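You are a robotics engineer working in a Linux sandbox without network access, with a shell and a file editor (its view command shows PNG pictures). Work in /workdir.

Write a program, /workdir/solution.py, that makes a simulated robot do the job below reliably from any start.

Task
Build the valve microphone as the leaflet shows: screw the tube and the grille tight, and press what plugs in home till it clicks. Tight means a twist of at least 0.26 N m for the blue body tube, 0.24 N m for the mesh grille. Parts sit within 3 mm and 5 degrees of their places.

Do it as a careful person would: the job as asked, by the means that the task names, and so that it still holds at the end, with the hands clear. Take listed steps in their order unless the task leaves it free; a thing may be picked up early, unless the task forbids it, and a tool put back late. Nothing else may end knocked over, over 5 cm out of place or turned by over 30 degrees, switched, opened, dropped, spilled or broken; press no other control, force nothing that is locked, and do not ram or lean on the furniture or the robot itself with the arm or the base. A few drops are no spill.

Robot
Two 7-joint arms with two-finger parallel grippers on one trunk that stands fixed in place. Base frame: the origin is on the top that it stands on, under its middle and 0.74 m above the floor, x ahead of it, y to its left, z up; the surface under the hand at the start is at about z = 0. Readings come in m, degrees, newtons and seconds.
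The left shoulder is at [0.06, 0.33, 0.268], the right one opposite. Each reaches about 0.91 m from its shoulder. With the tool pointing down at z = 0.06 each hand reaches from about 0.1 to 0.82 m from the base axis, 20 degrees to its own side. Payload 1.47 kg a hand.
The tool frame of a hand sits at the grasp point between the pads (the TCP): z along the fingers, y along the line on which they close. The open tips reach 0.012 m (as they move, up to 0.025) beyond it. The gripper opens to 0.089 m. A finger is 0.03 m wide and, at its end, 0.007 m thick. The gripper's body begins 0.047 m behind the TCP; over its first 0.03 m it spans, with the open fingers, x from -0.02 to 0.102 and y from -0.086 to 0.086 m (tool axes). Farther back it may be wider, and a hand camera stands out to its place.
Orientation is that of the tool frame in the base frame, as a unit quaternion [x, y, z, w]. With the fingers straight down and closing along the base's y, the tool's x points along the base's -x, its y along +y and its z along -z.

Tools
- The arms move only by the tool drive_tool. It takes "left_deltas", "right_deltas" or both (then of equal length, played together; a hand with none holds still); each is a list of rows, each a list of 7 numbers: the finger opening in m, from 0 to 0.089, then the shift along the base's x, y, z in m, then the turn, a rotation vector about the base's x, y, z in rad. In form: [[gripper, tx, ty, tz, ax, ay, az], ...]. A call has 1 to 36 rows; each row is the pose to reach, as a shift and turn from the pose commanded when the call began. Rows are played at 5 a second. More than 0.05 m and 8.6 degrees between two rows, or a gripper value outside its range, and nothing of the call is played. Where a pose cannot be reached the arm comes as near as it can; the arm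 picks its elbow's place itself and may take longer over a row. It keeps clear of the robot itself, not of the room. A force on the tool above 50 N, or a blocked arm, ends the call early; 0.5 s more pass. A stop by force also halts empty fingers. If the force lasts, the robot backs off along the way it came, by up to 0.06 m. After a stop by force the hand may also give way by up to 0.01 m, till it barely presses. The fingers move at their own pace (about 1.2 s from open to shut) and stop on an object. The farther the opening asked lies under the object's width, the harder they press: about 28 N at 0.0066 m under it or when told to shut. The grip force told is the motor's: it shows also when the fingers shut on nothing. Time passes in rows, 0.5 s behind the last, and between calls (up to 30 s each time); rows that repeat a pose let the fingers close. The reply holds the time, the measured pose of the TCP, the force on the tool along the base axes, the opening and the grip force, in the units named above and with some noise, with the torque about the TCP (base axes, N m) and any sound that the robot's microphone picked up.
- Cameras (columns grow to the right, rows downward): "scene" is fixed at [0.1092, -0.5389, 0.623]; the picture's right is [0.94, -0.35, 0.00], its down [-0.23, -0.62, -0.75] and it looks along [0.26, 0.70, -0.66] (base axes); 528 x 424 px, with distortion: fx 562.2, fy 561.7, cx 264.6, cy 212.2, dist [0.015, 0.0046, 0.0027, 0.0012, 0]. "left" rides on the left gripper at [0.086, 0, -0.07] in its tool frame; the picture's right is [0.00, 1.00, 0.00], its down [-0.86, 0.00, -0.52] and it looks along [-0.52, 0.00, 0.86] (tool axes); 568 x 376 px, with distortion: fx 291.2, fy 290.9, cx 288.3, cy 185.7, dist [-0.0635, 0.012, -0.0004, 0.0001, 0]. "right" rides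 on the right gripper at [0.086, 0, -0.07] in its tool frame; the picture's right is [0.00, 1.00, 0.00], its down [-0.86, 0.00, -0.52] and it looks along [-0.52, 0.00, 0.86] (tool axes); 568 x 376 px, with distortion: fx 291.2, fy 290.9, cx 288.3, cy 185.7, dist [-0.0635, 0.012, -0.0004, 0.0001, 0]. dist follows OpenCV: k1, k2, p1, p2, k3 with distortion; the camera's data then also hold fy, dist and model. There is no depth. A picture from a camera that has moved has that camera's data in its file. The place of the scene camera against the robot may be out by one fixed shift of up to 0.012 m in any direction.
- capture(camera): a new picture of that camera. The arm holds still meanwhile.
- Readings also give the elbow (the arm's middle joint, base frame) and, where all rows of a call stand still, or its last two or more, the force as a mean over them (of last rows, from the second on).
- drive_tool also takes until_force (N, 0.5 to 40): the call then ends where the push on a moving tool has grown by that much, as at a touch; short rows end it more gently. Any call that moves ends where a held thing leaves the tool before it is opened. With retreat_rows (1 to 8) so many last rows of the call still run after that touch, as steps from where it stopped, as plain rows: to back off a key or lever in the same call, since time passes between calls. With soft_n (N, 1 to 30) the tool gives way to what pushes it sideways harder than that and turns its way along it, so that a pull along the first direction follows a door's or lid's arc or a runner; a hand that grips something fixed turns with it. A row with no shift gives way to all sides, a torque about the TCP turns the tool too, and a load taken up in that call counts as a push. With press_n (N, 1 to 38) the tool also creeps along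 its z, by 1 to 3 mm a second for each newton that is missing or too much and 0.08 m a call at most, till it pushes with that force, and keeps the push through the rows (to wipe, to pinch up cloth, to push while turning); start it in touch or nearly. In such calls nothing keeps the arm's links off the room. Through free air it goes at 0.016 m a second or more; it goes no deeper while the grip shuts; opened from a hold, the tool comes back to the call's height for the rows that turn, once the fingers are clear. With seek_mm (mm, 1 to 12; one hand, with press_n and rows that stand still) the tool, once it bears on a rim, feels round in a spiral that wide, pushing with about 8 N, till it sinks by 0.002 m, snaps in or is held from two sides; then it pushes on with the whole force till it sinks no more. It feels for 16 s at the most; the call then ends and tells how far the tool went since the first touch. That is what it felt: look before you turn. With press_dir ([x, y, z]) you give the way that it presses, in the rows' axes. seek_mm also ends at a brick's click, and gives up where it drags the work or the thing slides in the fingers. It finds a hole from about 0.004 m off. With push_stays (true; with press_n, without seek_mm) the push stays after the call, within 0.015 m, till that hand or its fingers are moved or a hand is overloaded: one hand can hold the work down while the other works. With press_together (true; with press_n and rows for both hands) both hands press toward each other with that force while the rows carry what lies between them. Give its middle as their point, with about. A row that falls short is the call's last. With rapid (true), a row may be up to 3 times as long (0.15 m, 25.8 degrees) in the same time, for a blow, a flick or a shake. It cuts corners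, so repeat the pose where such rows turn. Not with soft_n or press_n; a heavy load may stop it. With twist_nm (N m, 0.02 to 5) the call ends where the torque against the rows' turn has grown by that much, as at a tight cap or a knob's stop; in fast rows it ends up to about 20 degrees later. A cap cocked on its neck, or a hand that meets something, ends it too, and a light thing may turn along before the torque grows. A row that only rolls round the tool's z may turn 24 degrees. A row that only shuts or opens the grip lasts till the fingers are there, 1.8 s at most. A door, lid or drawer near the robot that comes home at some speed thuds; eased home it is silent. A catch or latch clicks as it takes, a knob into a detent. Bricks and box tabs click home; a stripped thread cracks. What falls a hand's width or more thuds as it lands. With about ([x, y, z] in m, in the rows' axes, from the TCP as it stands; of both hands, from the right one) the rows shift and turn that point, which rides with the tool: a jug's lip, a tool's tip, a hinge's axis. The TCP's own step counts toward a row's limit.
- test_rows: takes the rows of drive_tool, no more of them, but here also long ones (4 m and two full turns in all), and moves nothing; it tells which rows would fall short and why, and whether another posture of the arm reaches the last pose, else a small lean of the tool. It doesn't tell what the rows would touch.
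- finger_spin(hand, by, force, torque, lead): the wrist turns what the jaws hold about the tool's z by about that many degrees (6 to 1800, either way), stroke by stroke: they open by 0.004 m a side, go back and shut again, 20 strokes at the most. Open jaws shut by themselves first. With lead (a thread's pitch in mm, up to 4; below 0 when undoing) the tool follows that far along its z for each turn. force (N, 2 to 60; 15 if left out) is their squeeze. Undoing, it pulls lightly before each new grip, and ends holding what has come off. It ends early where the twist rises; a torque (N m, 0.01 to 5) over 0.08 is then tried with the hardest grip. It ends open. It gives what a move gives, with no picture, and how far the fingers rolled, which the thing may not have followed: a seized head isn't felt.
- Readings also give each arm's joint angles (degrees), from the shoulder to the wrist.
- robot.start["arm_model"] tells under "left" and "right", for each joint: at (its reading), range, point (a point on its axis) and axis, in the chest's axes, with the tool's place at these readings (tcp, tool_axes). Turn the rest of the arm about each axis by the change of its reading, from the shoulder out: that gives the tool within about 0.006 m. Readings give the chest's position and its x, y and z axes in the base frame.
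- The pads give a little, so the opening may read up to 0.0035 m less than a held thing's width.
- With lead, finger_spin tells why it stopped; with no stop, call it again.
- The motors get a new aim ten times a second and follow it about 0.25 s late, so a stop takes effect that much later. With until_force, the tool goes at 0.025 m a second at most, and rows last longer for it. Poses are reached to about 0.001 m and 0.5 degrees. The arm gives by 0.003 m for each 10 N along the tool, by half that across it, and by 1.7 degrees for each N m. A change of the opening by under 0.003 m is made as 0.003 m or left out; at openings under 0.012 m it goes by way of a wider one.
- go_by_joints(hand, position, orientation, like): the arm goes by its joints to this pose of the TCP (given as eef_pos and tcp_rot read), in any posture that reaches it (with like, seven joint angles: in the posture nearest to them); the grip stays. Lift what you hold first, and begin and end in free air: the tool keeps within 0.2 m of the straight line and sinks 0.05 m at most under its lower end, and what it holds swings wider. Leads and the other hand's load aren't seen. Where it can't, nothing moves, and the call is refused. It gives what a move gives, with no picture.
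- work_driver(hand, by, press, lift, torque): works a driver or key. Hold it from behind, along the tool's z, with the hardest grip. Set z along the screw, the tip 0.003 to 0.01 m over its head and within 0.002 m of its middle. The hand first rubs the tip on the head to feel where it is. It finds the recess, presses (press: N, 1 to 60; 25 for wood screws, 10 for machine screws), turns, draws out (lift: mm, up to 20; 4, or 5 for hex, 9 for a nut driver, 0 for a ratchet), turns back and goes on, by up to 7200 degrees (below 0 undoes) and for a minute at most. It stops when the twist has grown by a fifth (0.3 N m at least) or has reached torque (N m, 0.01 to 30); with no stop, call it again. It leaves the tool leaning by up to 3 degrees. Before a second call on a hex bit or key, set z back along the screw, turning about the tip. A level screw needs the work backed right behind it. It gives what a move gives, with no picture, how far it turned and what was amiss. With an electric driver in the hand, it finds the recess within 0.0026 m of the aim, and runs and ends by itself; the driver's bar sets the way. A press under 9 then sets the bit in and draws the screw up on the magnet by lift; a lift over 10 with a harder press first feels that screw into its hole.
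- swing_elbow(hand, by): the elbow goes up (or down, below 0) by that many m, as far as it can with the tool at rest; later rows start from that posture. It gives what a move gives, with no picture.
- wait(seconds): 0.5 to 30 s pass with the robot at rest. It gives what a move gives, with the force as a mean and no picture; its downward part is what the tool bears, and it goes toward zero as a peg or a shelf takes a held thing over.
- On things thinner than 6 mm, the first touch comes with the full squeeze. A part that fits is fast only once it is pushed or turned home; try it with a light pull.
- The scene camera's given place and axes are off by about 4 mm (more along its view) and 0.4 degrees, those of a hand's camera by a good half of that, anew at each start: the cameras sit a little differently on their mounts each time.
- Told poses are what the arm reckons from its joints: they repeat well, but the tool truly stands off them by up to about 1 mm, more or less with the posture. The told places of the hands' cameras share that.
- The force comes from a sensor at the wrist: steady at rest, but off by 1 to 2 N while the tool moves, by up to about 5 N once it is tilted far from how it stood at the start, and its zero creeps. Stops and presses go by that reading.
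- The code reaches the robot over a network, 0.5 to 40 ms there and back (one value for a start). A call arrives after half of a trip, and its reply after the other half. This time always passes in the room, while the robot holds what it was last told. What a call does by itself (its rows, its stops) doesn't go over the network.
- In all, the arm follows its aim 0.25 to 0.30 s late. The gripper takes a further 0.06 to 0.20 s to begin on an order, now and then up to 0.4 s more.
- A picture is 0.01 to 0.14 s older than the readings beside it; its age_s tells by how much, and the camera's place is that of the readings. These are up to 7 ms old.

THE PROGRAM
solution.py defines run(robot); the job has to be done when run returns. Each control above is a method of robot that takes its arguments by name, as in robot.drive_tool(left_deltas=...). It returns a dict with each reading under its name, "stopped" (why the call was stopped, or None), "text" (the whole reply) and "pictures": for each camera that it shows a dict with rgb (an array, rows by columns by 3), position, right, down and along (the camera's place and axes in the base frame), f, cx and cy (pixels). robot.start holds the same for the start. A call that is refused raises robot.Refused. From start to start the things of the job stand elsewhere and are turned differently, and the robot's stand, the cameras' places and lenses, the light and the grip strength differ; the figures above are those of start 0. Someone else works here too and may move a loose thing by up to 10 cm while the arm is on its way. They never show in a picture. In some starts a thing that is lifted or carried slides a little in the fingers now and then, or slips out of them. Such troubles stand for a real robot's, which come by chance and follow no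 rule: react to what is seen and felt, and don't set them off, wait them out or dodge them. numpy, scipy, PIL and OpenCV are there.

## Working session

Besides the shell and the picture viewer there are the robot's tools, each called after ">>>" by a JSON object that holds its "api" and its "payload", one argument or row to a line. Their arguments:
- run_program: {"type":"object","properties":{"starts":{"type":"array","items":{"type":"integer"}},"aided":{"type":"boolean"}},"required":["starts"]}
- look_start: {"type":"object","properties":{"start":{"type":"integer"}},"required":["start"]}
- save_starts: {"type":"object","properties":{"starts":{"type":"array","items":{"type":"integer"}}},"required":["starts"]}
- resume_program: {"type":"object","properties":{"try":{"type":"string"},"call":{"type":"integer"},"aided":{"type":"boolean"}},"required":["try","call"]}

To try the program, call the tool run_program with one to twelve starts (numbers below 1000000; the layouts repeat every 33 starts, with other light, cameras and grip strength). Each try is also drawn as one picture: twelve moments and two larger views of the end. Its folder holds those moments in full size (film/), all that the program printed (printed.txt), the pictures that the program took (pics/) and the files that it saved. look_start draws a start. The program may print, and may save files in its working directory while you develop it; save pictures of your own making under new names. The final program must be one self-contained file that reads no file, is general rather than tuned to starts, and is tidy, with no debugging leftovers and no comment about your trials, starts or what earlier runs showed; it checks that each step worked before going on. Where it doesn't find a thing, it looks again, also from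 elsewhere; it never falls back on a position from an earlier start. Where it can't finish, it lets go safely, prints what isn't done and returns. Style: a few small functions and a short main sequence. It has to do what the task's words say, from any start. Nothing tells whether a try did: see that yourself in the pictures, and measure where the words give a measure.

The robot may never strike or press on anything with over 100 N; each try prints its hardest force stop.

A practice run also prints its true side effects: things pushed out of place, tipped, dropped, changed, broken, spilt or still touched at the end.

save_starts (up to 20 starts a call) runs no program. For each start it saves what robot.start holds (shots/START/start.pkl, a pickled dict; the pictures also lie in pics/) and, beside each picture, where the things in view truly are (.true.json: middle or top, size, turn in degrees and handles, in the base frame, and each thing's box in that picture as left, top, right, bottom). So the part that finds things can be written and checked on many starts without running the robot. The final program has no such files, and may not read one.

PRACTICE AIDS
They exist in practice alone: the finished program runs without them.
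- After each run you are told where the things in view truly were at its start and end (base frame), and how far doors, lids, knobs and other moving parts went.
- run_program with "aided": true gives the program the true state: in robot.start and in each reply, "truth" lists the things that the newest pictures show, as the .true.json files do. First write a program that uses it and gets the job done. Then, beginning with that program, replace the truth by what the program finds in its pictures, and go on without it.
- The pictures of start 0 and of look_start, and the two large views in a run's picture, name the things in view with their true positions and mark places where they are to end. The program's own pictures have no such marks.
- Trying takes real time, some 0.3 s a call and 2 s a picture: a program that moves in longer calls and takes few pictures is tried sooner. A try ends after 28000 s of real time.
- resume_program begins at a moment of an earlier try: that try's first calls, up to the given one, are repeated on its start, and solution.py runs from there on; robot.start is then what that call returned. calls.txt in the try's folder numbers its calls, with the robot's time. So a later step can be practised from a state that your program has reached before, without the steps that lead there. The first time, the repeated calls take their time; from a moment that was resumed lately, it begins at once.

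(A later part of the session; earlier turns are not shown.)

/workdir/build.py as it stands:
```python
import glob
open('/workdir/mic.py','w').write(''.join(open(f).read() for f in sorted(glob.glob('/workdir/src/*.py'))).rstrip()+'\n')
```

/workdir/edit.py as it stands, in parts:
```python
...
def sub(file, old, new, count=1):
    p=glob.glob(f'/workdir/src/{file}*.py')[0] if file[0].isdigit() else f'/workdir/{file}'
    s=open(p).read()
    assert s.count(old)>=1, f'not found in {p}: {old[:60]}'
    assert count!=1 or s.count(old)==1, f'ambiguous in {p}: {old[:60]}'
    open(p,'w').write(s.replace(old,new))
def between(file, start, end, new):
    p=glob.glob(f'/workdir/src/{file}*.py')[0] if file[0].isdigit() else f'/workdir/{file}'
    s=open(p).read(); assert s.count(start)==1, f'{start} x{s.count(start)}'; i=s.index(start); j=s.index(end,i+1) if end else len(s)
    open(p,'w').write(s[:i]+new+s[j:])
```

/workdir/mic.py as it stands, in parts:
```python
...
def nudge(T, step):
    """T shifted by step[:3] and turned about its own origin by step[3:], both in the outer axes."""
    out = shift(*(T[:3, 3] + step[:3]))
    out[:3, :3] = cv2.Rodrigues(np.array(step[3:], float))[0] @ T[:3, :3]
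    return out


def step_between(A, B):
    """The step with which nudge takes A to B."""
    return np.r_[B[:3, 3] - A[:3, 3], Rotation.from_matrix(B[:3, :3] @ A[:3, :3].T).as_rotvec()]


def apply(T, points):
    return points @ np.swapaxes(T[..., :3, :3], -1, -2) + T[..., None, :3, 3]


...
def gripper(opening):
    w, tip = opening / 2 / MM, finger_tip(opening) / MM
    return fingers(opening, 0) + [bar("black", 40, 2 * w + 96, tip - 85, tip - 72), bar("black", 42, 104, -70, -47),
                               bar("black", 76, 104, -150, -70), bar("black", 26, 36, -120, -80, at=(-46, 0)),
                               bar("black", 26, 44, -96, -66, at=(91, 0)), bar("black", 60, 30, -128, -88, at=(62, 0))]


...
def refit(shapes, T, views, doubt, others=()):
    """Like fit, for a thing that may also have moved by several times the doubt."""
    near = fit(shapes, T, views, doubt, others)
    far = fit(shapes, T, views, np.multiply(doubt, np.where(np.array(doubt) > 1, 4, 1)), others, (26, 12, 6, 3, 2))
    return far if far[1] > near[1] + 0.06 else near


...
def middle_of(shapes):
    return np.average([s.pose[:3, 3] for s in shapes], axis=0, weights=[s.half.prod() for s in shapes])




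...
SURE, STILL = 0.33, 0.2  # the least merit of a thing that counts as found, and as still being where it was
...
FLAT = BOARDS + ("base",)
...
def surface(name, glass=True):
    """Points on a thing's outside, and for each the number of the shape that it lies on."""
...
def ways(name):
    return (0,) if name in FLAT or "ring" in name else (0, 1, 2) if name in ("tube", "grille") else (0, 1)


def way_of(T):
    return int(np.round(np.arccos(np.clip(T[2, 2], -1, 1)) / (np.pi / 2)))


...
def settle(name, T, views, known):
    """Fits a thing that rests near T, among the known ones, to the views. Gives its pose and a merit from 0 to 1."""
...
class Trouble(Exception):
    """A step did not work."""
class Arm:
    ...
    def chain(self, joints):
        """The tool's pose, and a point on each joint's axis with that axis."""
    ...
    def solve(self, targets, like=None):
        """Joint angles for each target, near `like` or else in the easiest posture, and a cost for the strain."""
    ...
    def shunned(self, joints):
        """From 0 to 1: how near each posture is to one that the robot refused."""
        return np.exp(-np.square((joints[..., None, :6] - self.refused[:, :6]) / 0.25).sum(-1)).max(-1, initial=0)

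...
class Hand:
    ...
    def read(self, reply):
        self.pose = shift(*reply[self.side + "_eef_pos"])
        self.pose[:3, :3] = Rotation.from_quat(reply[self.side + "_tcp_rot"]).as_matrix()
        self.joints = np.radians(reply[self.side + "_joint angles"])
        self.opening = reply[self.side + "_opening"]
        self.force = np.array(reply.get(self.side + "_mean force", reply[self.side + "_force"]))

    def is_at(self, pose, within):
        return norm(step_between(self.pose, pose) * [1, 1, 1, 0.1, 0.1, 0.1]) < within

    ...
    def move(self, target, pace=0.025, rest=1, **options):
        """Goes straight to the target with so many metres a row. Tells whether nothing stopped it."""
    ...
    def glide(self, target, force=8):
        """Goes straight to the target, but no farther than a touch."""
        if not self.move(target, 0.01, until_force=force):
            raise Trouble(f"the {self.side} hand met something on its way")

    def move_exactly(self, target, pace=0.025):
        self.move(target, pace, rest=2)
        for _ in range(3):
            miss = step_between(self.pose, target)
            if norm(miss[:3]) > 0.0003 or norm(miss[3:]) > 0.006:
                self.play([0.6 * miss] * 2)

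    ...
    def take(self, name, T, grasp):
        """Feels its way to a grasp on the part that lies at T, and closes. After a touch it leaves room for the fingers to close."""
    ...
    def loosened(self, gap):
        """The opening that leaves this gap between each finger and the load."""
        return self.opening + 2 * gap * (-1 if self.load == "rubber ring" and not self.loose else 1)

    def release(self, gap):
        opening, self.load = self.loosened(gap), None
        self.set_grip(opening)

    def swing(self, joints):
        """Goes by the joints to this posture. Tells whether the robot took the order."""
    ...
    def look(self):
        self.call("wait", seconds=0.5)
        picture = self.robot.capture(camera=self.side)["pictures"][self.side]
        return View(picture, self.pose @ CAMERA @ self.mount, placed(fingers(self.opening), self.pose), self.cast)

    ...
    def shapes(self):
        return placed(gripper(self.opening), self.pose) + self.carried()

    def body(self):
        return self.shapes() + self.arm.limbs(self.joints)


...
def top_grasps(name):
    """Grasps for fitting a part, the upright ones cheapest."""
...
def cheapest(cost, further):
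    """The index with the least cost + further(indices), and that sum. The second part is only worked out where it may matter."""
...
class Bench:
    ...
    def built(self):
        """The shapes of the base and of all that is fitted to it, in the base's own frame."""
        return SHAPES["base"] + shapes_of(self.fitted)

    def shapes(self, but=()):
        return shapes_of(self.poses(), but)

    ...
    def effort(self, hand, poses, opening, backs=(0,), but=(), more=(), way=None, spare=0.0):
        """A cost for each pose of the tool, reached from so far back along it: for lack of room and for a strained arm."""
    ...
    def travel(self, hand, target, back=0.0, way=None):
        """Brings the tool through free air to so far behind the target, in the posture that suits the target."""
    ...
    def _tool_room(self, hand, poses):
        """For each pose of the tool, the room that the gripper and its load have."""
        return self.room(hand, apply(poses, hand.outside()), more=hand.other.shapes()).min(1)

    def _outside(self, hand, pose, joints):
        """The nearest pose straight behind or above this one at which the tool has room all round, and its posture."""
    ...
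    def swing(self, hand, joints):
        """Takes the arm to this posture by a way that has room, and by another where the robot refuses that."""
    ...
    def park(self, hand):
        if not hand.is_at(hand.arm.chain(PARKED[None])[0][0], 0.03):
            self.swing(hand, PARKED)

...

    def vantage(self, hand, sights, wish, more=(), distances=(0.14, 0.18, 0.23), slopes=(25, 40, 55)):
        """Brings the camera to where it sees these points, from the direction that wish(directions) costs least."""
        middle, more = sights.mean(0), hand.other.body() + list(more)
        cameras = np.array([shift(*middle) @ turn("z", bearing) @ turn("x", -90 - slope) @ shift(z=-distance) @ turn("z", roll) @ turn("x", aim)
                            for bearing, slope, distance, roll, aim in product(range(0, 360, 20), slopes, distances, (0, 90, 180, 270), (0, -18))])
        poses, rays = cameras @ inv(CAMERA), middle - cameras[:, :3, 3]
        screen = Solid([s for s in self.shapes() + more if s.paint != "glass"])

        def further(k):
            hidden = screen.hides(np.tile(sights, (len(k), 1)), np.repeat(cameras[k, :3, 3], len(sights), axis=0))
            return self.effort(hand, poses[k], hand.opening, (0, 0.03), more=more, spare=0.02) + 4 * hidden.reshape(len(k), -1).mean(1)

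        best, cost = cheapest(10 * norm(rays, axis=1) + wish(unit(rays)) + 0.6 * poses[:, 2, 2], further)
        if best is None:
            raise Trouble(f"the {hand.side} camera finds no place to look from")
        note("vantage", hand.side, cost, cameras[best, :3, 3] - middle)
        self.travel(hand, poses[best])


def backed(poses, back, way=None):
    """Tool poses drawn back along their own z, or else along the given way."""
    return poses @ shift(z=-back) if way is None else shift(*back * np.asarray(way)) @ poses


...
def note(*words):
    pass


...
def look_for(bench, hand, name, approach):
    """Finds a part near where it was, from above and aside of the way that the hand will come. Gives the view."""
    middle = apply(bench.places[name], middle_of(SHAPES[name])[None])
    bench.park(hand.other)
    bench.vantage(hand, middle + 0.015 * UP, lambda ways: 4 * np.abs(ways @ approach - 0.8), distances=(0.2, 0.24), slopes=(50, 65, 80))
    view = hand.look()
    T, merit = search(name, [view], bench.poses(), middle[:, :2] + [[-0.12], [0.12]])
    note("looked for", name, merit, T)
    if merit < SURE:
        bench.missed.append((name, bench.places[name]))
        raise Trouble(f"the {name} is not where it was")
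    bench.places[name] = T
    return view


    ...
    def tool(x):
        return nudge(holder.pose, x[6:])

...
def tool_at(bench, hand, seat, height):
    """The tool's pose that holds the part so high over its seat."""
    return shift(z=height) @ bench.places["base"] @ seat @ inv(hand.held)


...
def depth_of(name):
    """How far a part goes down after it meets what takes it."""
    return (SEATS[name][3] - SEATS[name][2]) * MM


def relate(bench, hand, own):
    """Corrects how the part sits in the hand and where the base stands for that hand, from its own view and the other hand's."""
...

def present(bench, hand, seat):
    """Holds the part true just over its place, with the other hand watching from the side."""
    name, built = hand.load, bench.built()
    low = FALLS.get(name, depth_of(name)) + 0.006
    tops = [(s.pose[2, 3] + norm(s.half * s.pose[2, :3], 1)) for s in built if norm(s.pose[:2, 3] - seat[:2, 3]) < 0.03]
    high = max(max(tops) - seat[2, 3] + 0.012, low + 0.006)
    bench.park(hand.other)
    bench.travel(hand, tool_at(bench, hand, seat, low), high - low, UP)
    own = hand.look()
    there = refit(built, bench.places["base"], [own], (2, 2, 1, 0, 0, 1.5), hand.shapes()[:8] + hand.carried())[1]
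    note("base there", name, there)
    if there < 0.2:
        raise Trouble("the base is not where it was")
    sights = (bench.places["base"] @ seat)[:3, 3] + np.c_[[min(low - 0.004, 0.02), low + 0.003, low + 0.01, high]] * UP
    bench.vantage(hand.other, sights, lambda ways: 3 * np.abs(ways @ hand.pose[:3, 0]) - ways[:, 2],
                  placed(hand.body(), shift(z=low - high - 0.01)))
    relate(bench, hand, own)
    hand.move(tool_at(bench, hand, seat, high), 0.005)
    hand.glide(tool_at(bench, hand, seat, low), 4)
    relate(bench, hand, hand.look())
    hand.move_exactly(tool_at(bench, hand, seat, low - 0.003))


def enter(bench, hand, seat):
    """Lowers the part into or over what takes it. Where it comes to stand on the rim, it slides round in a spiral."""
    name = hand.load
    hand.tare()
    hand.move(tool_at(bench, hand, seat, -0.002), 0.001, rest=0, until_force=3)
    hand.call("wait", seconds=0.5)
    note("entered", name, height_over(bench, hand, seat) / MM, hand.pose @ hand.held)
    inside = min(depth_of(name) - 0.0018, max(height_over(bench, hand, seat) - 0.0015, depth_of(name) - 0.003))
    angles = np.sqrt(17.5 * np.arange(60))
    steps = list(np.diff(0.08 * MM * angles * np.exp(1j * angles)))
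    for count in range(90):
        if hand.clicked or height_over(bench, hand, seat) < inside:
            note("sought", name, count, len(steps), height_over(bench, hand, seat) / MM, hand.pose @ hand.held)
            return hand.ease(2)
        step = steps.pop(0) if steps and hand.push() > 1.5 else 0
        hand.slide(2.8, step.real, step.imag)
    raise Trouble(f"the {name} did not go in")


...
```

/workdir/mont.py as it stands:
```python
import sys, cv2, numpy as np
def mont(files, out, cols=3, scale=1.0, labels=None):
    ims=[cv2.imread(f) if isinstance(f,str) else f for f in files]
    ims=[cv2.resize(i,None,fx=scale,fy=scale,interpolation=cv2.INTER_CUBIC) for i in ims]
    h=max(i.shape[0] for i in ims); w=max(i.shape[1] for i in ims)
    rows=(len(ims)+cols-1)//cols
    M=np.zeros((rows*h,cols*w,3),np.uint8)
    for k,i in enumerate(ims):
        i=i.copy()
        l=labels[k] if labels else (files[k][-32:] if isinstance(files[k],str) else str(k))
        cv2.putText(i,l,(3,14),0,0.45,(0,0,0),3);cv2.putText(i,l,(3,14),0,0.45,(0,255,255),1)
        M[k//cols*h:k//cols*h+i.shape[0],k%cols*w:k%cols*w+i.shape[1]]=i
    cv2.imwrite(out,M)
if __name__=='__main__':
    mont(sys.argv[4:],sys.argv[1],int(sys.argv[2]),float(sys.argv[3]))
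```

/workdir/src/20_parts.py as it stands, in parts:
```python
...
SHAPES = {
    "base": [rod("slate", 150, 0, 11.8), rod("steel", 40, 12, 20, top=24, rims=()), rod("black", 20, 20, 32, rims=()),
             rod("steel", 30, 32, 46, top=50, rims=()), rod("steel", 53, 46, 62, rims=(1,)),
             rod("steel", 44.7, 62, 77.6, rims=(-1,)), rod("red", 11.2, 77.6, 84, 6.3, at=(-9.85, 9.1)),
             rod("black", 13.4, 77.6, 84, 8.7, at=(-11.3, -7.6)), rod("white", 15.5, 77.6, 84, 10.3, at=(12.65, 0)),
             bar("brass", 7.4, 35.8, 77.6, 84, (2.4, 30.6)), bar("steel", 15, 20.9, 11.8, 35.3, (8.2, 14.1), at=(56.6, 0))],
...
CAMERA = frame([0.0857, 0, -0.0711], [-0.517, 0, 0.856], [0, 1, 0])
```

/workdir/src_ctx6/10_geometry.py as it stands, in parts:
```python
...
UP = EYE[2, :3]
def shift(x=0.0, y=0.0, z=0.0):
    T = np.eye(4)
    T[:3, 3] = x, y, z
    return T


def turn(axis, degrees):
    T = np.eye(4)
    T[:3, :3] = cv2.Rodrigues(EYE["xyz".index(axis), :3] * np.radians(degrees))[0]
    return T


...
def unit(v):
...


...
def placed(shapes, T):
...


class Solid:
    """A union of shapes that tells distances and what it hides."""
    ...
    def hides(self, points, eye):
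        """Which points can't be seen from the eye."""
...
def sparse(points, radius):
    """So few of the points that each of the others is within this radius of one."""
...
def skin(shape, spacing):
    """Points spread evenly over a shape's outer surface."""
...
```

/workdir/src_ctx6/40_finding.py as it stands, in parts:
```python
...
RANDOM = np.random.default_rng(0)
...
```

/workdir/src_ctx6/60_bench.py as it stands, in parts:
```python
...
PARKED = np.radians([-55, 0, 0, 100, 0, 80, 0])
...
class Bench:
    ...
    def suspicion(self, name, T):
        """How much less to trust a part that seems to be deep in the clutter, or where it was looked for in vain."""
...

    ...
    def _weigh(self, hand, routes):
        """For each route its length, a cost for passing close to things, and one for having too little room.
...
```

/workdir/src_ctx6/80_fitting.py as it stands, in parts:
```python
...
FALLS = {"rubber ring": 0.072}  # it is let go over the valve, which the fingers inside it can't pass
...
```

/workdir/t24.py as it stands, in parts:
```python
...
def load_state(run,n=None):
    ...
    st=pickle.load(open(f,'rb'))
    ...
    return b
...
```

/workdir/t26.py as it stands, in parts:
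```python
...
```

```bash
cd /workdir && export OMP_NUM_THREADS=1 OPENBLAS_NUM_THREADS=1 && cat > t54.py <<'EOF'
from t26 import *
D,F=pickle.load(open('post.pkl','rb')); ok=np.array([d[3] for d in D]); Q=np.array([d[2] for d in D])
b=load_state('033_start20'); H={h.side:h for h in b.hands}
def segdist(p,a,b):
    t=np.clip((p-a)@(b-a)/((b-a)@(b-a)),0,1); return norm(p-a-t[:,None]*(b-a),axis=1)
G=[]
for d in D:
    h=H[d[1]]; tool,P,A=(x[0] for x in h.arm.chain(np.radians(d[2])[None]))
    row=[]
    for pts in ([[0,0,0]],[[0,0,-.06]],[[0,0,-.12]],[[0,0,-.2]],[[.09,0,-.08]]):
        p=apply(tool,np.array(pts,float)); row+= [segdist(p,P[0]*[1,1,0],P[1]).min(),segdist(p,P[1],P[2]).min()]
    G.append(row)
G=np.array(G)*1000
print('tcp-col tcp-up 60col 60up 120col 120up 200col 200up cam-col cam-up')
print(np.percentile(G[ok],[0,0.1,0.5,2,5],axis=0).round(0))
near=(F[:,:2].min(1)<80)
seen=set()
for d,f,g in sorted(zip(D,F,G),key=lambda r:r[1][:2].min()):
    key=(d[0],tuple(np.round(d[2]/8)),d[3])
    if f[:2].min()<78 and key not in seen: seen.add(key); print('ok ' if d[3] else 'REF',d[0][:3],d[0][9:],d[2].astype(int),f[:2].round(0).astype(int),g.round(0).astype(int))
print(H['left'].arm.points.round(3), np.degrees(H['left'].arm.limits).round(0))
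EOF
python t54.py | cut -c1-150 | head -70
```

```text
tcp-col tcp-up 60col 60up 120col 120up 200col 200up cam-col cam-up
[[144. 153. 145. 171. 146. 151. 151. 151. 112. 117.]
 [158. 170. 173. 180. 180. 184. 178. 178. 138. 150.]
 [200. 204. 212. 215. 217. 220. 227. 228. 177. 189.]
 [245. 250. 259. 262. 268. 271. 276. 274. 253. 255.]
 [280. 283. 298. 298. 306. 308. 318. 317. 272. 269.]]
ok  033 19 [ -64  -27   30  162 -161  -44 -141] [22 26] [144 218 145 178 146 152 151 151 197 214]
ok  033 19 [ -65  -30   30  161 -160  -47 -143] [24 27] [149 211 148 173 148 151 156 156 200 212]
REF 033 1 [-69  -2  -4 118  35 173   0] [153  27] [282 155 296 206 321 259 367 331 258 219]
ok  029 4 [   0    7  -35  145 -167  -57   38] [29 62] [147 216 171 200 196 203 231 227 160 168]
ok  033 14 [ -32  -30   16  153 -160  -46  -33] [32 29] [217 239 204 208 191 191 197 197 112 120]
ok  029 7 [ 27 -27  -9 143 170 -58   3] [34 45] [211 217 204 204 209 209 240 234 117 117]
ok  033 14 [ -27  -24   14  158 -160  -34  -32] [34 38] [220 266 205 225 191 194 178 178 114 147]
ok  033 3 [ -4  12   4  75   8 173 -36] [213  34] [337 163 385 220 436 278 508 357 380 273]
REF 033 20 [-43   2  -2 160  68 173  64] [49 34] [260 158 230 173 213 190 216 215 154 119]
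REF 033 20 [-56 -15  -8 135  51 173   3] [125  36] [276 159 271 197 279 237 309 294 247 214]
REF 033 20 [-45   2  -1 161  42 118  11] [38 51] [175 176 161 165 167 175 202 215 162 208]
ok  033 20 [-42   5  -4 161  66 169  11] [74 38] [252 161 222 172 205 187 210 209 218 199]
REF 033 20 [-60 -34  14 163  43 119  27] [39 48] [176 176 161 161 167 167 205 205 162 182]
REF 033 3 [ 48  25   0  64  14 173 -61] [237  39] [356 163 409 219 463 276 537 354 433 270]
ok  033 20 [ -27   -8  -30  160   27   85 -163] [39 75] [153 213 167 206 195 217 246 253 158 161]
ok  033 20 [-43  -3  -4 154  27  95 118] [39 57] [153 196 173 201 208 223 265 270 117 138]
ok  033 19 [ -46  -36   15  149 -171  -59 -129] [40 52] [178 186 171 171 175 175 210 207 223 223]
REF 033 20 [-58 -34  12 163  43 118  27] [40 49] [177 178 162 162 169 169 206 206 165 184]
ok  033 18 [ -5  10  -1 118  35 167 -41] [120  41] [267 162 287 212 318 264 370 337 315 270]
ok  033 20 [ -27   -5  -30  159   28   84 -165] [43 84] [155 221 171 214 200 225 251 260 162 167]
ok  033 21 [  5  -6  -6 108   0 164   5] [138  43] [247 153 286 213 332 273 399 353 251 230]
ok  033 20 [-43  -3  -2 160  62 158  24] [65 47] [238 176 212 180 201 191 213 213 194 189]
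ok  033 14 [  44  -24   -7  161  157  -38 -107] [47 50] [192 246 181 205 170 174 162 162 254 260]
REF 033 20 [-43   2  -3 161  48 131  11] [48 56] [188 184 171 171 174 175 200 208 180 196]
ok  033 3 [ 69 -14 -63 147 161 -44  14] [49 68] [214 269 217 240 220 224 227 226 131 153]
REF 033 3 [-105   40  102  164 -148  -35   52] [54 49] [246 260 209 215 179 180 158 158 229 229]
ok  029 4 [ -39  -22   -4  159   40   94 -149] [50 51] [208 222 206 212 218 220 252 252 209 209]
ok  033 14 [  46  -31   -9  155  159  -50 -112] [50 59] [196 219 184 188 174 174 187 186 257 257]
ok  029 3 [ 64 -15 -57 148 161 -42  14] [50 68] [219 273 219 242 220 224 223 223 132 155]
ok  033 3 [ 47 -18 -40 142 166 -55   9] [51 61] [217 239 219 223 222 222 246 241 132 133]
REF 033 20 [-58 -36  12 158  43 119  40] [51 63] [184 184 176 176 189 189 230 230 168 176]
ok  033 14 [ -2   5 -20 108  17 158 -75] [113  52] [244 170 288 227 337 285 408 363 336 283]
REF 033 20 [-57 -36  11 158  43 118  41] [53 64] [185 185 178 178 190 190 231 231 169 178]
ok  033 20 [-42   1  -5 161  46 118  12] [53 64] [190 191 174 178 177 184 208 219 177 217]
ok  033 9 [ 16 -29   4 168 -13  69  70] [53 69] [151 231 173 213 198 210 233 233 247 268]
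ok  029 7 [ 21 -29  -5 137 169 -60  28] [53 72] [237 237 229 229 237 237 268 258 144 144]
REF 033 9 [-19   0 -14  87  29 164 -78] [191  54] [319 193 366 245 416 299 486 373 425 298]
ok  029 3 [ 24 -21 -20 138 172 -59   1] [54 67] [228 233 225 225 231 231 263 254 138 138]
ok  033 20 [-41   3  -5 161  54 143  11] [55 56] [208 184 186 176 182 181 202 206 196 198]
ok  033 3 [-19   4  16 166  54  97 -85] [56 84] [219 242 191 218 180 209 195 223 273 290]
ok  033 9 [  7   5  -2  84  18 162  49] [195  59] [312 195 364 248 418 302 493 375 353 289]
ok  033 1 [-45  -6 -13 128  23 138 -12] [60 64] [177 165 220 210 270 262 342 335 256 256]
ok  029 3 [ 57 -18 -52 145 162 -46  12] [61 73] [232 268 230 242 229 229 235 234 142 154]
ok  029 4 [ -6  -5 -18 146 164 -47 137] [61 80] [208 257 212 232 217 220 229 228 261 277]
ok  033 18 [-30 -40  12 159   2  73 157] [68 62] [211 233 224 228 238 238 272 272 150 150]
ok  029 7 [ 38 -18 -15 154 161 -30  36] [63 72] [250 294 234 253 218 222 201 201 144 177]
ok  029 9 [ 46 -18   4 133 -30 140 -25] [64 72] [182 166 213 202 255 248 320 316 207 207]
ok  033 12 [ 34  20  -4  66 -23 162 -40] [238  64] [357 205 413 250 470 300 547 372 416 311]
ok  033 20 [-17   1 -14 153  50 148 -24] [65 66] [209 174 198 180 204 199 236 236 245 244]
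ok  029 8 [  50  -41  -30  169  138  -21 -155] [73 68] [251 296 221 246 193 200 156 156 284 287]
ok  033 14 [ -31  -15   15  148 -158  -59  168] [69 78] [186 211 189 194 194 194 221 218 275 278]
ok  033 20 [-55 -34  11 157  43 111  50] [69 79] [197 198 192 192 205 205 244 244 177 187]
ok  033 20 [-53 -35   9 155  43 114  53] [69 83] [197 197 194 194 209 209 251 251 176 181]
ok  033 14 [ -13    2   -4  153 -155  -39  160] [69 95] [186 273 189 237 194 212 204 204 275 309]
ok  033 9 [ 28 -24   6 164 -24  70 120] [69 83] [187 247 201 231 221 230 252 252 228 234]
REF 029 1 [ 26  21 -21  58   1 173 -95] [243  71] [362 161 417 216 474 274 550 351 449 250]
ok  033 18 [ 11 -36  -5 157   5  78 -78] [81 71] [197 220 216 220 235 235 275 275 263 264]
ok  029 8 [  57  -28  -24  163  145  -30 -158] [73 71] [229 282 211 236 192 199 170 170 285 291]
ok  029 3 [  78  -33    0  142  -33  114 -159] [73 96] [198 198 219 219 252 252 309 309 179 174]
ok  033 3 [ 16  12  -2  88   7 157  28] [176  74] [291 202 348 256 405 310 482 382 350 307]
REF 029 7 [ 69  46  -3  68 -56 169 -40] [277  75] [391 192 436 240 485 293 552 367 424 292]
ok  029 4 [-36 -26   0 158  12  74 135] [79 75] [194 237 216 232 240 242 276 276 159 166]
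REF 033 12 [ -12   24   78   87  -13  163 -170] [182  75] [301 187 353 242 407 298 481 373 411 235]
ok  033 20 [-61 -34  14 156  45 112  26] [76 85] [206 206 200 200 212 212 250 250 220 227]
```

```bash
cd /workdir && export OMP_NUM_THREADS=1 OPENBLAS_NUM_THREADS=1 && cp -r src src_ctx7 && cat edit.py | head -30 && cat > ed1.py <<'EOF'
from edit import *
# vantage
between('60','    def vantage(self','def backed(','''    def vantage(self, hand, sights, wish, distances, slopes, screen=(), more=()):
        """Brings the camera to where it sees these points, from the direction that wish(directions) costs least.

        The shapes in screen are in the way of its sight, and those in more in the way of the hand."""
        middle, more = sights.mean(0), hand.other.body() + list(more)
        cameras = np.array([shift(*middle) @ turn("z", bearing) @ turn("x", -90 - slope) @ shift(z=-distance) @ turn("z", roll) @ turn("x", aim)
                            for bearing, slope, distance, roll, aim in product(range(0, 360, 20), slopes, distances, (0, 90, 180, 270), (0, -18))])
        poses, rays = cameras @ inv(CAMERA), middle - cameras[:, :3, 3]
        screen = Solid([s for s in self.shapes() + list(screen) if s.paint != "glass"])

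        def further(k):
            hidden = screen.hides(np.tile(sights, (len(k), 1)), np.repeat(cameras[k, :3, 3], len(sights), axis=0))
            return self.effort(hand, poses[k], hand.opening, (0, 0.03), more=more, spare=0.02) + 8 * hidden.reshape(len(k), -1).mean(1)

        best, cost = cheapest(10 * norm(rays, axis=1) + wish(unit(rays)) + 0.6 * poses[:, 2, 2], further)
        if best is None:
            raise Trouble(f"the {hand.side} camera finds no place to look from")
        note("vantage", hand.side, cost, cameras[best, :3, 3] - middle, screen.hides(sights, cameras[best, :3, 3]).mean())
        self.travel(hand, poses[best])


''')
sub('70','distances=(0.2, 0.24), slopes=(50, 65, 80))','(0.2, 0.24), (50, 65, 80))')
between('80','def present(','def enter(','''def present(bench, hand, seat):
    """Holds the part true just over its place, with the other hand watching from the side."""
    name = hand.load
    low = FALLS.get(name, depth_of(name)) + 0.006
    tops = [(s.pose[2, 3] + norm(s.half * s.pose[2, :3], 1)) for s in bench.built() if norm(s.pose[:2, 3] - seat[:2, 3]) < 0.03]
    high = max(max(tops) - seat[2, 3] + 0.012, low + 0.006)
    bench.park(hand.other)
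    bench.travel(hand, tool_at(bench, hand, seat, low), high - low, UP)
    own, lowered = hand.look(), placed(hand.body(), shift(z=low - high))
    sights = apply(bench.places["base"] @ seat, sparse(skin(SHAPES[name][0], 0.004) * [1, 1, 0], 0.008)[:6])
    bench.vantage(hand.other, np.concatenate([sights + (low + up) * UP for up in (-0.005, 0.001, 0.007, 0.013)]),
                  lambda ways: 3 * np.abs(ways @ hand.pose[:3, 0]) - ways[:, 2], (0.14, 0.18, 0.23, 0.29), (12, 25, 40, 55),
                  lowered[:12], placed(lowered, shift(z=-0.01)))
    relate(bench, hand, own)
    hand.move(tool_at(bench, hand, seat, high), 0.005)
    hand.glide(tool_at(bench, hand, seat, low), 4)
    relate(bench, hand, hand.look())
    hand.move_exactly(tool_at(bench, hand, seat, low - 0.003))


''')
sub('30','far[1] > near[1] + 0.06','far[1] > 1.3 * near[1] + 0.03')
EOF
sed -n 150,177p src/10_geometry.py; cat t41.py; cat t26.py t24.py
```

```text
import glob
def sub(file, old, new, count=1):
    p=glob.glob(f'/workdir/src/{file}*.py')[0] if file[0].isdigit() else f'/workdir/{file}'
    s=open(p).read()
    assert s.count(old)>=1, f'not found in {p}: {old[:60]}'
    assert count!=1 or s.count(old)==1, f'ambiguous in {p}: {old[:60]}'
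    open(p,'w').write(s.replace(old,new))
def between(file, start, end, new):
    p=glob.glob(f'/workdir/src/{file}*.py')[0] if file[0].isdigit() else f'/workdir/{file}'
    s=open(p).read(); assert s.count(start)==1, f'{start} x{s.count(start)}'; i=s.index(start); j=s.index(end,i+1) if end else len(s)
    open(p,'w').write(s[:i]+new+s[j:])
        return np.zeros((3, 0, 3))
    points, way, inward = (np.concatenate(x) for x in zip(*lines))
    return np.array([apply(shape.pose, points), way @ shape.pose[:3, :3].T, inward @ shape.pose[:3, :3].T])


def sparse(points, radius):
    """So few of the points that each of the others is within this radius of one."""
    kept, gaps = [], np.full(len(points), np.inf)
    while gaps.max() > radius:
        kept.append(points[gaps.argmax()])
        gaps = np.minimum(gaps, norm(points - kept[-1], axis=1))
    return np.array(kept)


def skin(shape, spacing):
    """Points spread evenly over a shape's outer surface."""
    half, patches = shape.half, []
    for z in spread(half[2], spacing):
        patches.append(loop(half[:2] + shape.taper * z, shape.round, spacing)[0] + [0, 0, z])
    for end in (-1, 1):
        size = half[:2] + shape.taper * end * half[2]
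        grid = np.array(list(product(spread(size[0], spacing), spread(size[1], spacing), [end * half[2]])))
        r = norm(grid[:, :2], axis=1)
        on = (r < size[0]) & (r >= shape.bore[0]) if shape.round else (np.abs(grid[:, :2]) >= shape.bore).any(1)
        patches.append(grid[on])
    return apply(shape.pose, np.concatenate(patches))


from devlib import *
import sys
def show(cases,name,out=420,half=None):
    ims=[]
    for run,n in cases:
        v=rview(run,n); d=v.d
        im=cv2.resize(v.raw[...,::-1],None,fx=1.3,fy=1.3,interpolation=cv2.INTER_CUBIC); cv2.putText(im,f'{run} {n} {d["side"]}',(2,14),0,0.5,(0,0,255),1); ims.append(im)
    ims+=[ims[0]*0]*(len(ims)%2)
    cv2.imwrite('v/a.png',np.vstack([np.hstack(ims[k:k+2]) for k in range(0,len(ims),2)]))
if __name__=='__main__':
    cases=[]
    for run in sys.argv[2:]:
        ns,l=view_numbers(run,sys.argv[1])[0]; print(ns,l[:60]); cases+=[(run,n) for n in ns[-2:]]
    show(cases,'post')
from t25 import *
def best(b,name,n=3):
    T=b.places[name]
    if name in SIDE_GRIPS and way_of(T)==1: T=frame(T[:3,3],T[:3,2],UP)
    way=way_of(T)*(name in SIDE_GRIPS)
    gs=(top_grasps,side_grasps,foot_grasps)[way](name)
    P=T@np.array([g.pose for g in gs]); O=np.array([g.opening for g in gs]); ok=np.flatnonzero(P[:,2,2]<-0.4)
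    mic.RISKY=1e9
    print(name,(centre_of(name,T)*1000).round(),T[:3,2].round(2),len(ok))
    for h in b.hands:
        c=b.effort(h,P[ok],O[ok],(0,0.015,0.04,0.08),[name]); seen=set()
        for k in np.argsort(c)[:n]:
            g=gs[ok[k]]; print(' ',h.side,g.kind,round(g.cost,1),'eff',round(c[k],1),P[ok[k]][:3,2].round(2),why(b,h,P[ok[k]],O[ok[k]],[name]))
    mic.RISKY=14
def centre_of(name,T):
    p=surface(name)[0]; return apply(T,((p.min(0)+p.max(0))/2)[None])[0]
if __name__=='__main__':
    for run,name in (('025_start1','valve'),('025_start7','circuit board'),('025_start8','capacitor'),('025_start9','capacitor')):
        b=load_state(run); best(b,name,2)
from devlib import *
import sys
def load_state(run,n=None):
    fs=sorted(glob.glob(f'runs/{run}/state*.pkl'),key=lambda f:int(re.search(r'state(\d+)',f).group(1)))
    f=[f for f in fs if n is None or int(re.search(r'state(\d+)',f).group(1))<=n][-1]
    st=pickle.load(open(f,'rb'))
    class R: start=st['start']
    b=Bench(R); b.places,b.fitted,b.clutter.bare=st['places'],st['fitted'],st['bare']; b.clutter.update([],b.shapes())
    for h,d in zip(b.hands,st['hands']): h.__dict__.update(d)
    return b
if __name__=='__main__':
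    b=load_state('018_start5',130); h=b.hands[1]
    q=np.radians([3,23,-4,166,-102,-69,-87])
    B=h.arm.balls(q[None])[0]; tool,P,A=h.arm.chain(q[None])
    print((P[0]*1000).round(0)); print(A[0])
    for p in B:
        d={n:Solid(placed(SHAPES[n],T)).distance(p[None])[0] for n,T in b.poses().items()}
        n=min(d,key=d.get); print((p*1000).round(0),n,round(d[n]*1000))
```

```bash
cd /workdir && export OMP_NUM_THREADS=1 OPENBLAS_NUM_THREADS=1 && python - <<'EOF'
s=open('ed1.py').read()
old=s[s.index("    sights = apply(bench.places[\"base\"] @ seat, sparse"):s.index("    relate(bench, hand, own)")]
new='''    foot = RANDOM.choice(surface(name)[0][surface(name)[0][:, 2] < 0.018], 16)
    bench.vantage(hand.other, apply(bench.places["base"] @ seat, foot) + (low - 0.005) * UP,
                  lambda ways: 3 * np.abs(ways @ hand.pose[:3, 0]) - ways[:, 2], (0.14, 0.18, 0.23, 0.29), (12, 25, 40, 55),
                  lowered[:12], placed(lowered, shift(z=-0.01)))
'''
s=s.replace(old,new)
s+='''
sub('50','self.limits[1, 3], self.limits[0, 5] = np.radians([174, -62])  # nor the hand to fold close to the arm','self.limits[1, 3], self.limits[:, 5] = np.radians(174), np.radians([-62, 159])  # nor the hand to fold close to the arm')
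sub('50',"""        strain = 40 * (crowding ** 2).sum(1) + 0.3 * joints[:, 2] ** 2 + 0.25 * joints[:, 4] ** 2 + 15 * self.shunned(joints)
""","""        gap = norm(tool[:, None, :2, 3] - np.c_[[0, 0.12]] * tool[:, None, :2, 2] - self.points[0, :2], axis=2).min(1)
        strain = 40 * (crowding ** 2).sum(1) + joints ** 2 @ [0, 0, 0.3, 0, 0.25, 0, 0] + 3 * (np.abs(joints[:, 4]) > 2)
        strain += np.square((0.21 - gap).clip(0) / 0.025) + 15 * self.shunned(joints)
""")
between('60','    def travel(self','    def _tool_room(',"""    def travel(self, hand, target, back=0.0, way=None):
        \\"\\"\\"Brings the tool through free air to so far behind the target, in the posture that suits the target.\\"\\"\\"
        hand.aim, goal = target, backed(target, back, way)
        if not self._in_line(hand, goal, 0.1):
            joints = hand.arm.solve(goal[None], hand.arm.solve(target[None])[0])[0][0]
            if not self.swing(hand, self._outside(hand, goal, joints)[1]) and not self._in_line(hand, goal, 0.2):
                raise Trouble(f"the {hand.side} arm finds no way")
        if not hand.is_at(goal, 0.002):
            hand.glide(goal)
        if not hand.is_at(goal, 0.008):
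            raise Trouble(f"the {hand.side} arm did not get where it should")

    def _in_line(self, hand, goal, within):
        \\"\\"\\"Whether the tool can go straight to this goal, in much the same posture, and on to its aim.\\"\\"\\"
        near, strain = hand.arm.solve(np.array([goal, hand.aim]), hand.joints)
        step = step_between(hand.pose, goal)
        room = self._tool_room(hand, np.array([nudge(hand.pose, share * step) for share in np.linspace(0, 1, 12)]))
        return (strain.max() < 100 * within and np.abs(near[0] - hand.joints).max() < 6 * within and norm(step[:3]) < within
                and room.min() > min(room[0], room[-1], 0.012) - 0.002)

""")
'''
open('ed1.py','w').write(s)
EOF
python - <<'EOF'
import pickle,glob,numpy as np
st=pickle.load(open(sorted(glob.glob('/workdir/runs/033_start20/state*.pkl'))[0],'rb')) if 0 else None
d=pickle.load(open('/workdir/shots/0/start.pkl','rb')); print(np.array(d['arm_model']['left']['range']).tolist())
EOF
grep -n "no route" runs/033*/log.txt | cut -c1-220 | head
```

```text
[[-175.0, 175.0], [-116.0, 118.0], [-175.0, 175.0], [-3.0, 181.0], [-175.0, 175.0], [-95.0, 178.0], [-175.0, 175.0]]
runs/033_start19/log.txt:1512:no route [1.63 0.43 2.21] [[-60.1   17.7  126.2  147.4  -55.4   -0.7   33.8 ]
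```

```bash
cd /workdir && export OMP_NUM_THREADS=1 OPENBLAS_NUM_THREADS=1 && sed -i 's/strain.max() < 100 \* within/strain.max() < 120 * within/' ed1.py && cat >> ed1.py <<'EOF'
between('60','    def swing(self','    def _weigh(','''    def swing(self, hand, joints):
        """Takes the arm to this posture by a way that has room, and by another where the robot refuses that. Tells whether it got there."""
        out = self._outside(hand, hand.pose, hand.joints)[0]
        if not hand.is_at(out, 0.002):
            hand.glide(out)
        return any(all(hand.swing(stop) for stop in self._route(hand, joints)) for _ in range(4))

    def _route(self, hand, joints):
        """The postures along a short and roomy way, from a random search that begins with ways which rise, cross and sink."""
        ends = np.array([hand.joints, joints])
        raised = np.tile(hand.arm.chain(ends)[0], (7, 1, 1, 1))
        raised[..., 2, 3] = np.maximum(raised[..., 2, 3], np.c_[[0, 0.12, 0.17, 0.22, 0.27, 0.32, 0.38]])
        corners = hand.arm.solve(raised.reshape(-1, 4, 4), np.tile(ends, (7, 1)))[0].reshape(7, 2, 7)
        young = np.array([[ends[0], first, (first + last) / 2, last, ends[1]] for first, last in corners])
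        routes, scores = np.zeros((0, 5, 7)), np.zeros((0, 3))
        for k, width in enumerate((0.35, 0.3, 0.2, 0.15, 0.1) * 5):
            routes, scores = np.r_[routes, young], np.r_[scores, self._weigh(hand, young)]
            order = np.argsort(scores.sum(1))
            _, risk, lack = scores[order[0]]
            if lack < (0.1 if k < 20 else 2.6) and (risk < 0.15 or k > 4):
                note("route", scores[order[0]], len(routes))
                route = routes[order[0]]
                steps = np.abs(np.diff(route, axis=0)) / ([0.7] * 6 + [1.6])
                return [stop for a, b, step in zip(route, route[1:], steps.max(1)) if step > 0.01
                        for stop in np.linspace(a, b, int(step) + 2)[1:]]
            young = np.repeat(routes[order[:4]], 6, axis=0)
            noise = RANDOM.normal(size=(24, 3, 7)) * (RANDOM.random((24, 3, 1)) < 0.6) * (RANDOM.random((24, 1, 7)) < 0.5)
            young[:, 1:-1] = np.clip(young[:, 1:-1] + width * noise * [1, 0.6, 0.3, 0.8, 1, 1.5, 2], *hand.arm.limits * 0.97)
        note("no route", scores[order[0]], np.degrees(ends))
        raise Trouble(f"the {hand.side} arm has no room for its way")

''')
sub('60','''0.03):
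            self.swing(hand, PARKED)
''','''0.03) and not self.swing(hand, PARKED):
            raise Trouble(f"the {hand.side} arm finds no way")
''')
sub('60','+ taken - 0.5) * self.CELL','+ taken - 1) * self.CELL')
# merit for a thing that is still where it was
sub('70','''    note("looked for", name, merit, T)
    if merit < SURE:''','''    note("looked for", name, merit, T)
    if merit < (SURE if has_moved(name, bench.places[name], T) else STILL):''')
sub('70','''        moved = norm((T - bench.places[name]) @ np.r_[middle_of(SHAPES[name]), 1]) > 0.006
        if merit < SURE or moved and not hands:''','''        moved = has_moved(name, bench.places[name], T)
        if merit < (SURE if moved else STILL) or moved and not hands:''')
sub('70','def look_for(','''def has_moved(name, old, new):
    return norm((new - old) @ np.r_[middle_of(SHAPES[name]), 1]) > 0.006


def look_for(''')
sub('70','''    hand.take(name, T, grasp)
    del bench.places[name]
''','''    bench.missed.append((name, T))
    hand.take(name, T, grasp)
    del bench.places[name], bench.missed[-1]
''')
sub('70','solid, grasps = Solid(gripper(giver.opening)), top_grasps(name)','solid, grasps = Solid(gripper(giver.opening) + gripper(giver.loosened(0.01))), top_grasps(name)')
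sub('70','giver.release(0.006)','giver.release(0.01)')
# flipped hypothesis
sub('40','''        results += [settle(name, T, views, known) for T in poses if T is not None]
''','''        results += [settle(name, T, views, known) for T in poses if T is not None]
        T = max(results, key=lambda result: result[1] - suspicion(result[0]))[0]
        if name not in FLAT and len(ways(name)) > 1 and 2 - way_of(T) in ways(name):
            results.append(settle(name, end_for_end(name, T), views, known))
''')
sub('40','def search(name','''def end_for_end(name, T):
    middle = shift(z=surface(name)[0][:, 2].max() / 2)
    return T @ middle @ turn("x", 180) @ inv(middle)


def search(name''')
EOF
python ed1.py && python build.py && grep -n "lack" src/60_bench.py | head -3; cat t37.py
```

```text
5:MAST = [bar("black", 240, 80, 0, 160), bar("black", 290, 110, 0, 900, at=(-80, 0))]
6:COMPUTER = [bar("black", 400, 500, 0, 480, at=(-260, -700))]
7:WALLS = [bar("black", 3000, 3000, 0, 900, (1310, 1840)), bar("black", 600, 2000, 760, 900, at=(700, 0))]
"""offline take_stock on the first six views of runs"""
from t48 import *
def stock_views(run):
    b=load_state(run,10**9); V=[]
    for n in sorted(int(f[-8:-4]) for f in glob.glob(f'runs/{run}/view*.pkl'))[:6]:
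        d=pickle.load(open(f'runs/{run}/view{n:04d}.pkl','rb'))
        h=b.hands[d['side']=='right']
        v=fresh(run,n); v.pose=d['tool']@CAMERA@h.mount; v.blind=v.covered(v.fingers); V.append(v); truth=d['truth']
    return V,truth
if __name__=='__main__':
  for run in sorted(sum([glob.glob(f'runs/{a}*') for a in sys.argv[1:]],[])):
    run=run.split('/')[1]; V,truth=stock_views(run); known={}; out=[]; t0=time.time()
    for name in SHAPES:
        T,m=search(name,V,known)
        if name=='base': T=turn_base(T,V,SHAPES['base'])
        t=truth.get(TN[name]); e=norm((centre_of(name,T)-t['centre'])[:2 if name in FLAT else 3])*1000 if t else np.nan
        H=holder(name,known)
        if H is not None:
            hm=settle(name,H,[v.without(tall(shapes_of(known,[name]))) for v in V],known)[1]; there=t and norm(centre_of(name,H)-t['centre'])<0.008
            if (hm<0.55 if there else hm>0.2): out.append(f'[{name} holder {hm:.2f} {"there" if there else "empty"}]')
        known[name]=T
        if not e<4 or m<0.38: out.append(f'{name} m={m:.2f} err={e:.0f}')
    pickle.dump(known,open(f'runs/{run}/known.pkl','wb'))
    print(run,f'{time.time()-t0:.0f}s','; '.join(out),flush=True)
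```

```bash
cd /workdir && export OMP_NUM_THREADS=1 OPENBLAS_NUM_THREADS=1 && ls runs/*/known.pkl | sed 's/runs.//; s/.known.pkl//' | tr '\n' ' '; (python t37.py 033_start18 033_start21 033_start14 > o1.txt &) ; python t37.py 032_start11 033_start20 033_start19 ; sleep 5; cat o1.txt
```

```text
029_start1 029_start3 029_start4 029_start7 029_start8 029_start9 031_start11 031_start12 031_start13 031_start14 031_start15 031_start16 031_start18 031_start19 031_start20 031_start21 031_start22 033_start1 033_start12 033_start14 033_start18 033_start19 033_start20 033_start21 033_start3 033_start9 Traceback (most recent call last):
  File "/workdir/t37.py", line 12, in <module>
    run=run.split('/')[1]; V,truth=stock_views(run); known={}; out=[]; t0=time.time()
                                   ~~~~~~~~~~~^^^^^
  File "/workdir/t37.py", line 4, in stock_views
    b=load_state(run,10**9); V=[]
  File "/workdir/t24.py", line 5, in load_state
    f=[f for f in fs if n is None or int(re.search(r'state(\d+)',f).group(1))<=n][-1]
      ~~~~~~~~~~~~~~~~~~~~~~~~~~~~~~~~~~~~~~~~~~~~~~~~~~~~~~~~~~~~~~~~~~~~~~~~~~~^^^^
IndexError: list index out of range
```

```bash
cd /workdir && export OMP_NUM_THREADS=1 OPENBLAS_NUM_THREADS=1 && python t37.py 031_start11 033_start20 033_start19 ; sleep 5; cat o1.txt
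```

```text
031_start11 32s [post holder 0.52 there]; grille m=0.41 err=12
033_start19 35s 
033_start20 35s [circuit board holder 0.21 empty]
033_start14 30s 
033_start18 31s tube m=0.42 err=5; [pop screen holder 0.54 there]; [post holder 0.53 there]
033_start21 37s [post holder 0.54 there]; [circuit board holder 0.23 empty]
```

```bash
cd /workdir && export OMP_NUM_THREADS=1 OPENBLAS_NUM_THREADS=1 && (python t38.py 033_start1 033_start2 > o1.txt 2>&1 &) ; python t38.py 033_start3 033_start9 029_start4 029_start7 029_start8 031_start11 031_start13 031_start15 031_start16 031_start22; sleep 3; cat o1.txt
```

```text
029_start4 22s transformer NONE; capacitor 8.6 (own 3.3, fit [0.0, 0.0]) (10.5, -66) 10
029_start7 16s capsule 9.8 (own 5.0, fit [0.0, 0.0]) loose 32
029_start8 25s capsule 10.6 (own 6.5, fit [0.0, 0.0]) loose 32
031_start11 17s 
031_start13 11s circuit board 7.4 (own 6.0, fit [0.0, 0.0]) loose 30
031_start15 24s grille 13.0 (own 1.2, fit [1.3, 0.0]) (54, -78) 54
031_start16 12s 
031_start22 20s capsule 8.9 (own 6.0, fit [0.0, 0.0]) loose 41
033_start3 28s circuit board 14.6 (own 6.1, fit [0.0, 0.0]) loose 5
033_start9 18s 
033_start1 19s 
033_start12 11s 
033_start14 17s circuit board 7.2 (own 6.1, fit [0.0, 0.0]) loose 5; capsule 8.4 (own 2.8, fit [0.0, 0.0]) (32, 75) 32
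033_start18 24s rubber ring 7.9 (own 6.7, fit [0.0, 0.0]) loose 6; grille 12.5 (own 1.7, fit [0.0, 0.0]) (54, -90) 54
033_start19 15s capacitor 12.8 (own 1.4, fit [0.0, 0.0]) (10.5, -90) 10
033_start20 16s circuit board 8.0 (own 3.8, fit [0.2, 0.0]) (22, -105) 22; rubber ring 14.8 (own 0.3, fit [14.0, 9.5]) (22, 0) 22; tube 10.0 (own 0.0, fit [14.0, 9.5]) (51.8, 90) 52; capsule 9.6 (own 6.8, fit [0.2, 0.2]) loose 41; grille 15.5 (own 0.0, fit [14.0, 9.2]) (53, 0) 53
033_start21 23s circuit board 10.9 (own 6.1, fit [0.0, 0.0]) loose 5
```

```bash
cd /workdir && cat devlib.py | head -70
```

```text
import pickle,cv2,numpy as np,time,glob
from mic import *
from mont import mont
np.set_printoptions(precision=2,suppress=True,linewidth=200)
def toolpose(w,h):
    T=shift(*w[h+'_eef_pos']); T[:3,:3]=Rotation.from_quat(w[h+'_tcp_rot']).as_matrix(); return T
def campose(p):
    T=shift(*p['position']); T[:3,:3]=Rotation.from_matrix(np.c_[p['right'],p['down'],p['along']]).as_matrix(); return T
def mkview(e,white=(1,1,1),mode='cam',mount=EYE):
    n,h,az,el,r=e; p=r['pictures'][h]; C=campose(p)
    if mode=='tool': C=toolpose(r['w'],h)@CAMERA
    w=r['w'][h+'_opening'] if 'w' in r else 0.0887
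    v=View(p,C@mount,placed(fingers(w),C@inv(CAMERA)),white); v.raw=p['rgb']; v.hand=h; v.name=n; v.truth={t['name']:t for t in r.get('truth',[])}; v.tool=C@inv(CAMERA); v.opening=w
    return v
def overlay(v,shapes,T,out=380,half=None,centre=None,others=(),screen=None,gamma=0.8):
    s=Sight(v,shapes,inv(v.pose)@T,(v.fingers if screen is None else screen)+list(others),2)
    if len(s.at)<2: return np.zeros((out,out,3),np.uint8)
    u=(s.at.min(0)+s.at.max(0))/2 if centre is None else v.project(np.array([centre]))[0]
    half=half or (np.ptp(s.at,axis=0).max()*0.6+3); k=out/(2*half)
    M=np.array([[-k,0,out/2+k*u[0]],[0,-k,out/2+k*u[1]]])
    im=cv2.warpAffine(v.raw[...,::-1].copy(),M,(out,out),flags=cv2.INTER_CUBIC); im=(255*(im/255.)**gamma).astype(np.uint8)
    for p in s.at@M[:,:2].T+M[:,2]: cv2.circle(im,(int(p[0]*16),int(p[1]*16)),14,(0,255,0),-1,cv2.LINE_AA,4)
    return im
TN={'transformer':'copper transformer','capacitor':'red capacitor','valve':'glass valve','circuit board':'circuit board','rubber ring':'rubber ring','tube':'blue body tube','brass ring':'brass ring','capsule':'gold capsule','grille':'mesh grille','post':'metal post','pop screen':'pop screen','base':'microphone base'}
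MOUNTS=pickle.load(open('/workdir/mounts.pkl','rb'))
def views(run,idx=None):
    s=int(run.split('start')[1]); L=pickle.load(open(f'/workdir/runs/{run}/log.pkl','rb'))
    return [mkview(L[i],white=cast(s,L[i][1]),mount=nudge(EYE,MOUNTS[s,L[i][1]])) for i in (range(len(L)) if idx is None else idx)]
def extent(shapes):
    pts=np.concatenate([skin(s,0.001) for s in shapes]); return (pts.min(0)+pts.max(0))/2
def from_truth(name,t,shapes=None):
    shapes=shapes or SHAPES[name]; c=inv(shift(*extent(shapes))); out=[]
    for k in range(4):
        if t['tilt']<30 or t['tilt']>150: out.append(shift(*t['centre'])@turn('z',t['yaw']+90*k)@turn('y',t['tilt'])@c)
        else: out.append(shift(*t['centre'])@turn('z',t['yaw']+90*k)@turn('y',t['tilt'])@c)
    return out
def best_from_truth(name,V,shapes=None,doubt=(1,1,1,2,2,3)):
    t=[v.truth[TN[name]] for v in V if TN[name] in v.truth][0]; shapes=shapes or SHAPES[name]
    res=[fit(shapes,T,V,doubt,reaches=(6,3,2)) for T in from_truth(name,t,shapes)]
    return max(res,key=lambda r:r[1].mean())

import functools
@functools.lru_cache(None)
def cast(s,h): return colour_cast(pickle.load(open(f'/workdir/shots/{s}/start.pkl','rb'))['pictures'][h])

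BASE=SHAPES['base']; TN.update({'beige board':'beige parts board','purple board':'purple parts board'})

def rview(run,n):
    d=pickle.load(open(glob.glob(f'/workdir/runs/{run}/view{n:04d}.pkl')[0],'rb'))
    pic=dict(rgb=d['rgb'],f=d['focal'][0],fy=d['focal'][1],cx=d['centre'][0],cy=d['centre'][1],dist=d['dist'])
    v=View(pic,d['pose'],placed(fingers(d['opening']),d['tool']),(1,1,1))
    v.rgb=d['rgb'].astype(np.float32)+0.5; v.colours=colours(v.rgb); v.raw=d['rgb']; v.d=d; v.truth=d['truth']; v.tool=d['tool']
    v.other=[Shape(*s) for s in d['other']]
    return v
def crop(v,centre,half,out=380,gamma=0.8):
    u=v.project(np.array([centre]))[0]; k=out/(2*half)
    M=np.array([[-k,0,out/2+k*u[0]],[0,-k,out/2+k*u[1]]])
    im=cv2.warpAffine(v.raw[...,::-1].copy(),M,(out,out),flags=cv2.INTER_CUBIC); return (255*(im/255.)**gamma).astype(np.uint8)
import re
def view_numbers(run,pattern):
    """numbers of the views taken just before notes that match"""
    out=[];last=[]
    for l in open(glob.glob(f'/workdir/runs/{run}/log.txt')[0]):
        m=re.match(r'  #(\d+) capture',l)
        if m: last=(last+[int(m.group(1))])[-3:]
        elif re.search(pattern,l): out.append((list(last),l.strip()))
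    return out
```

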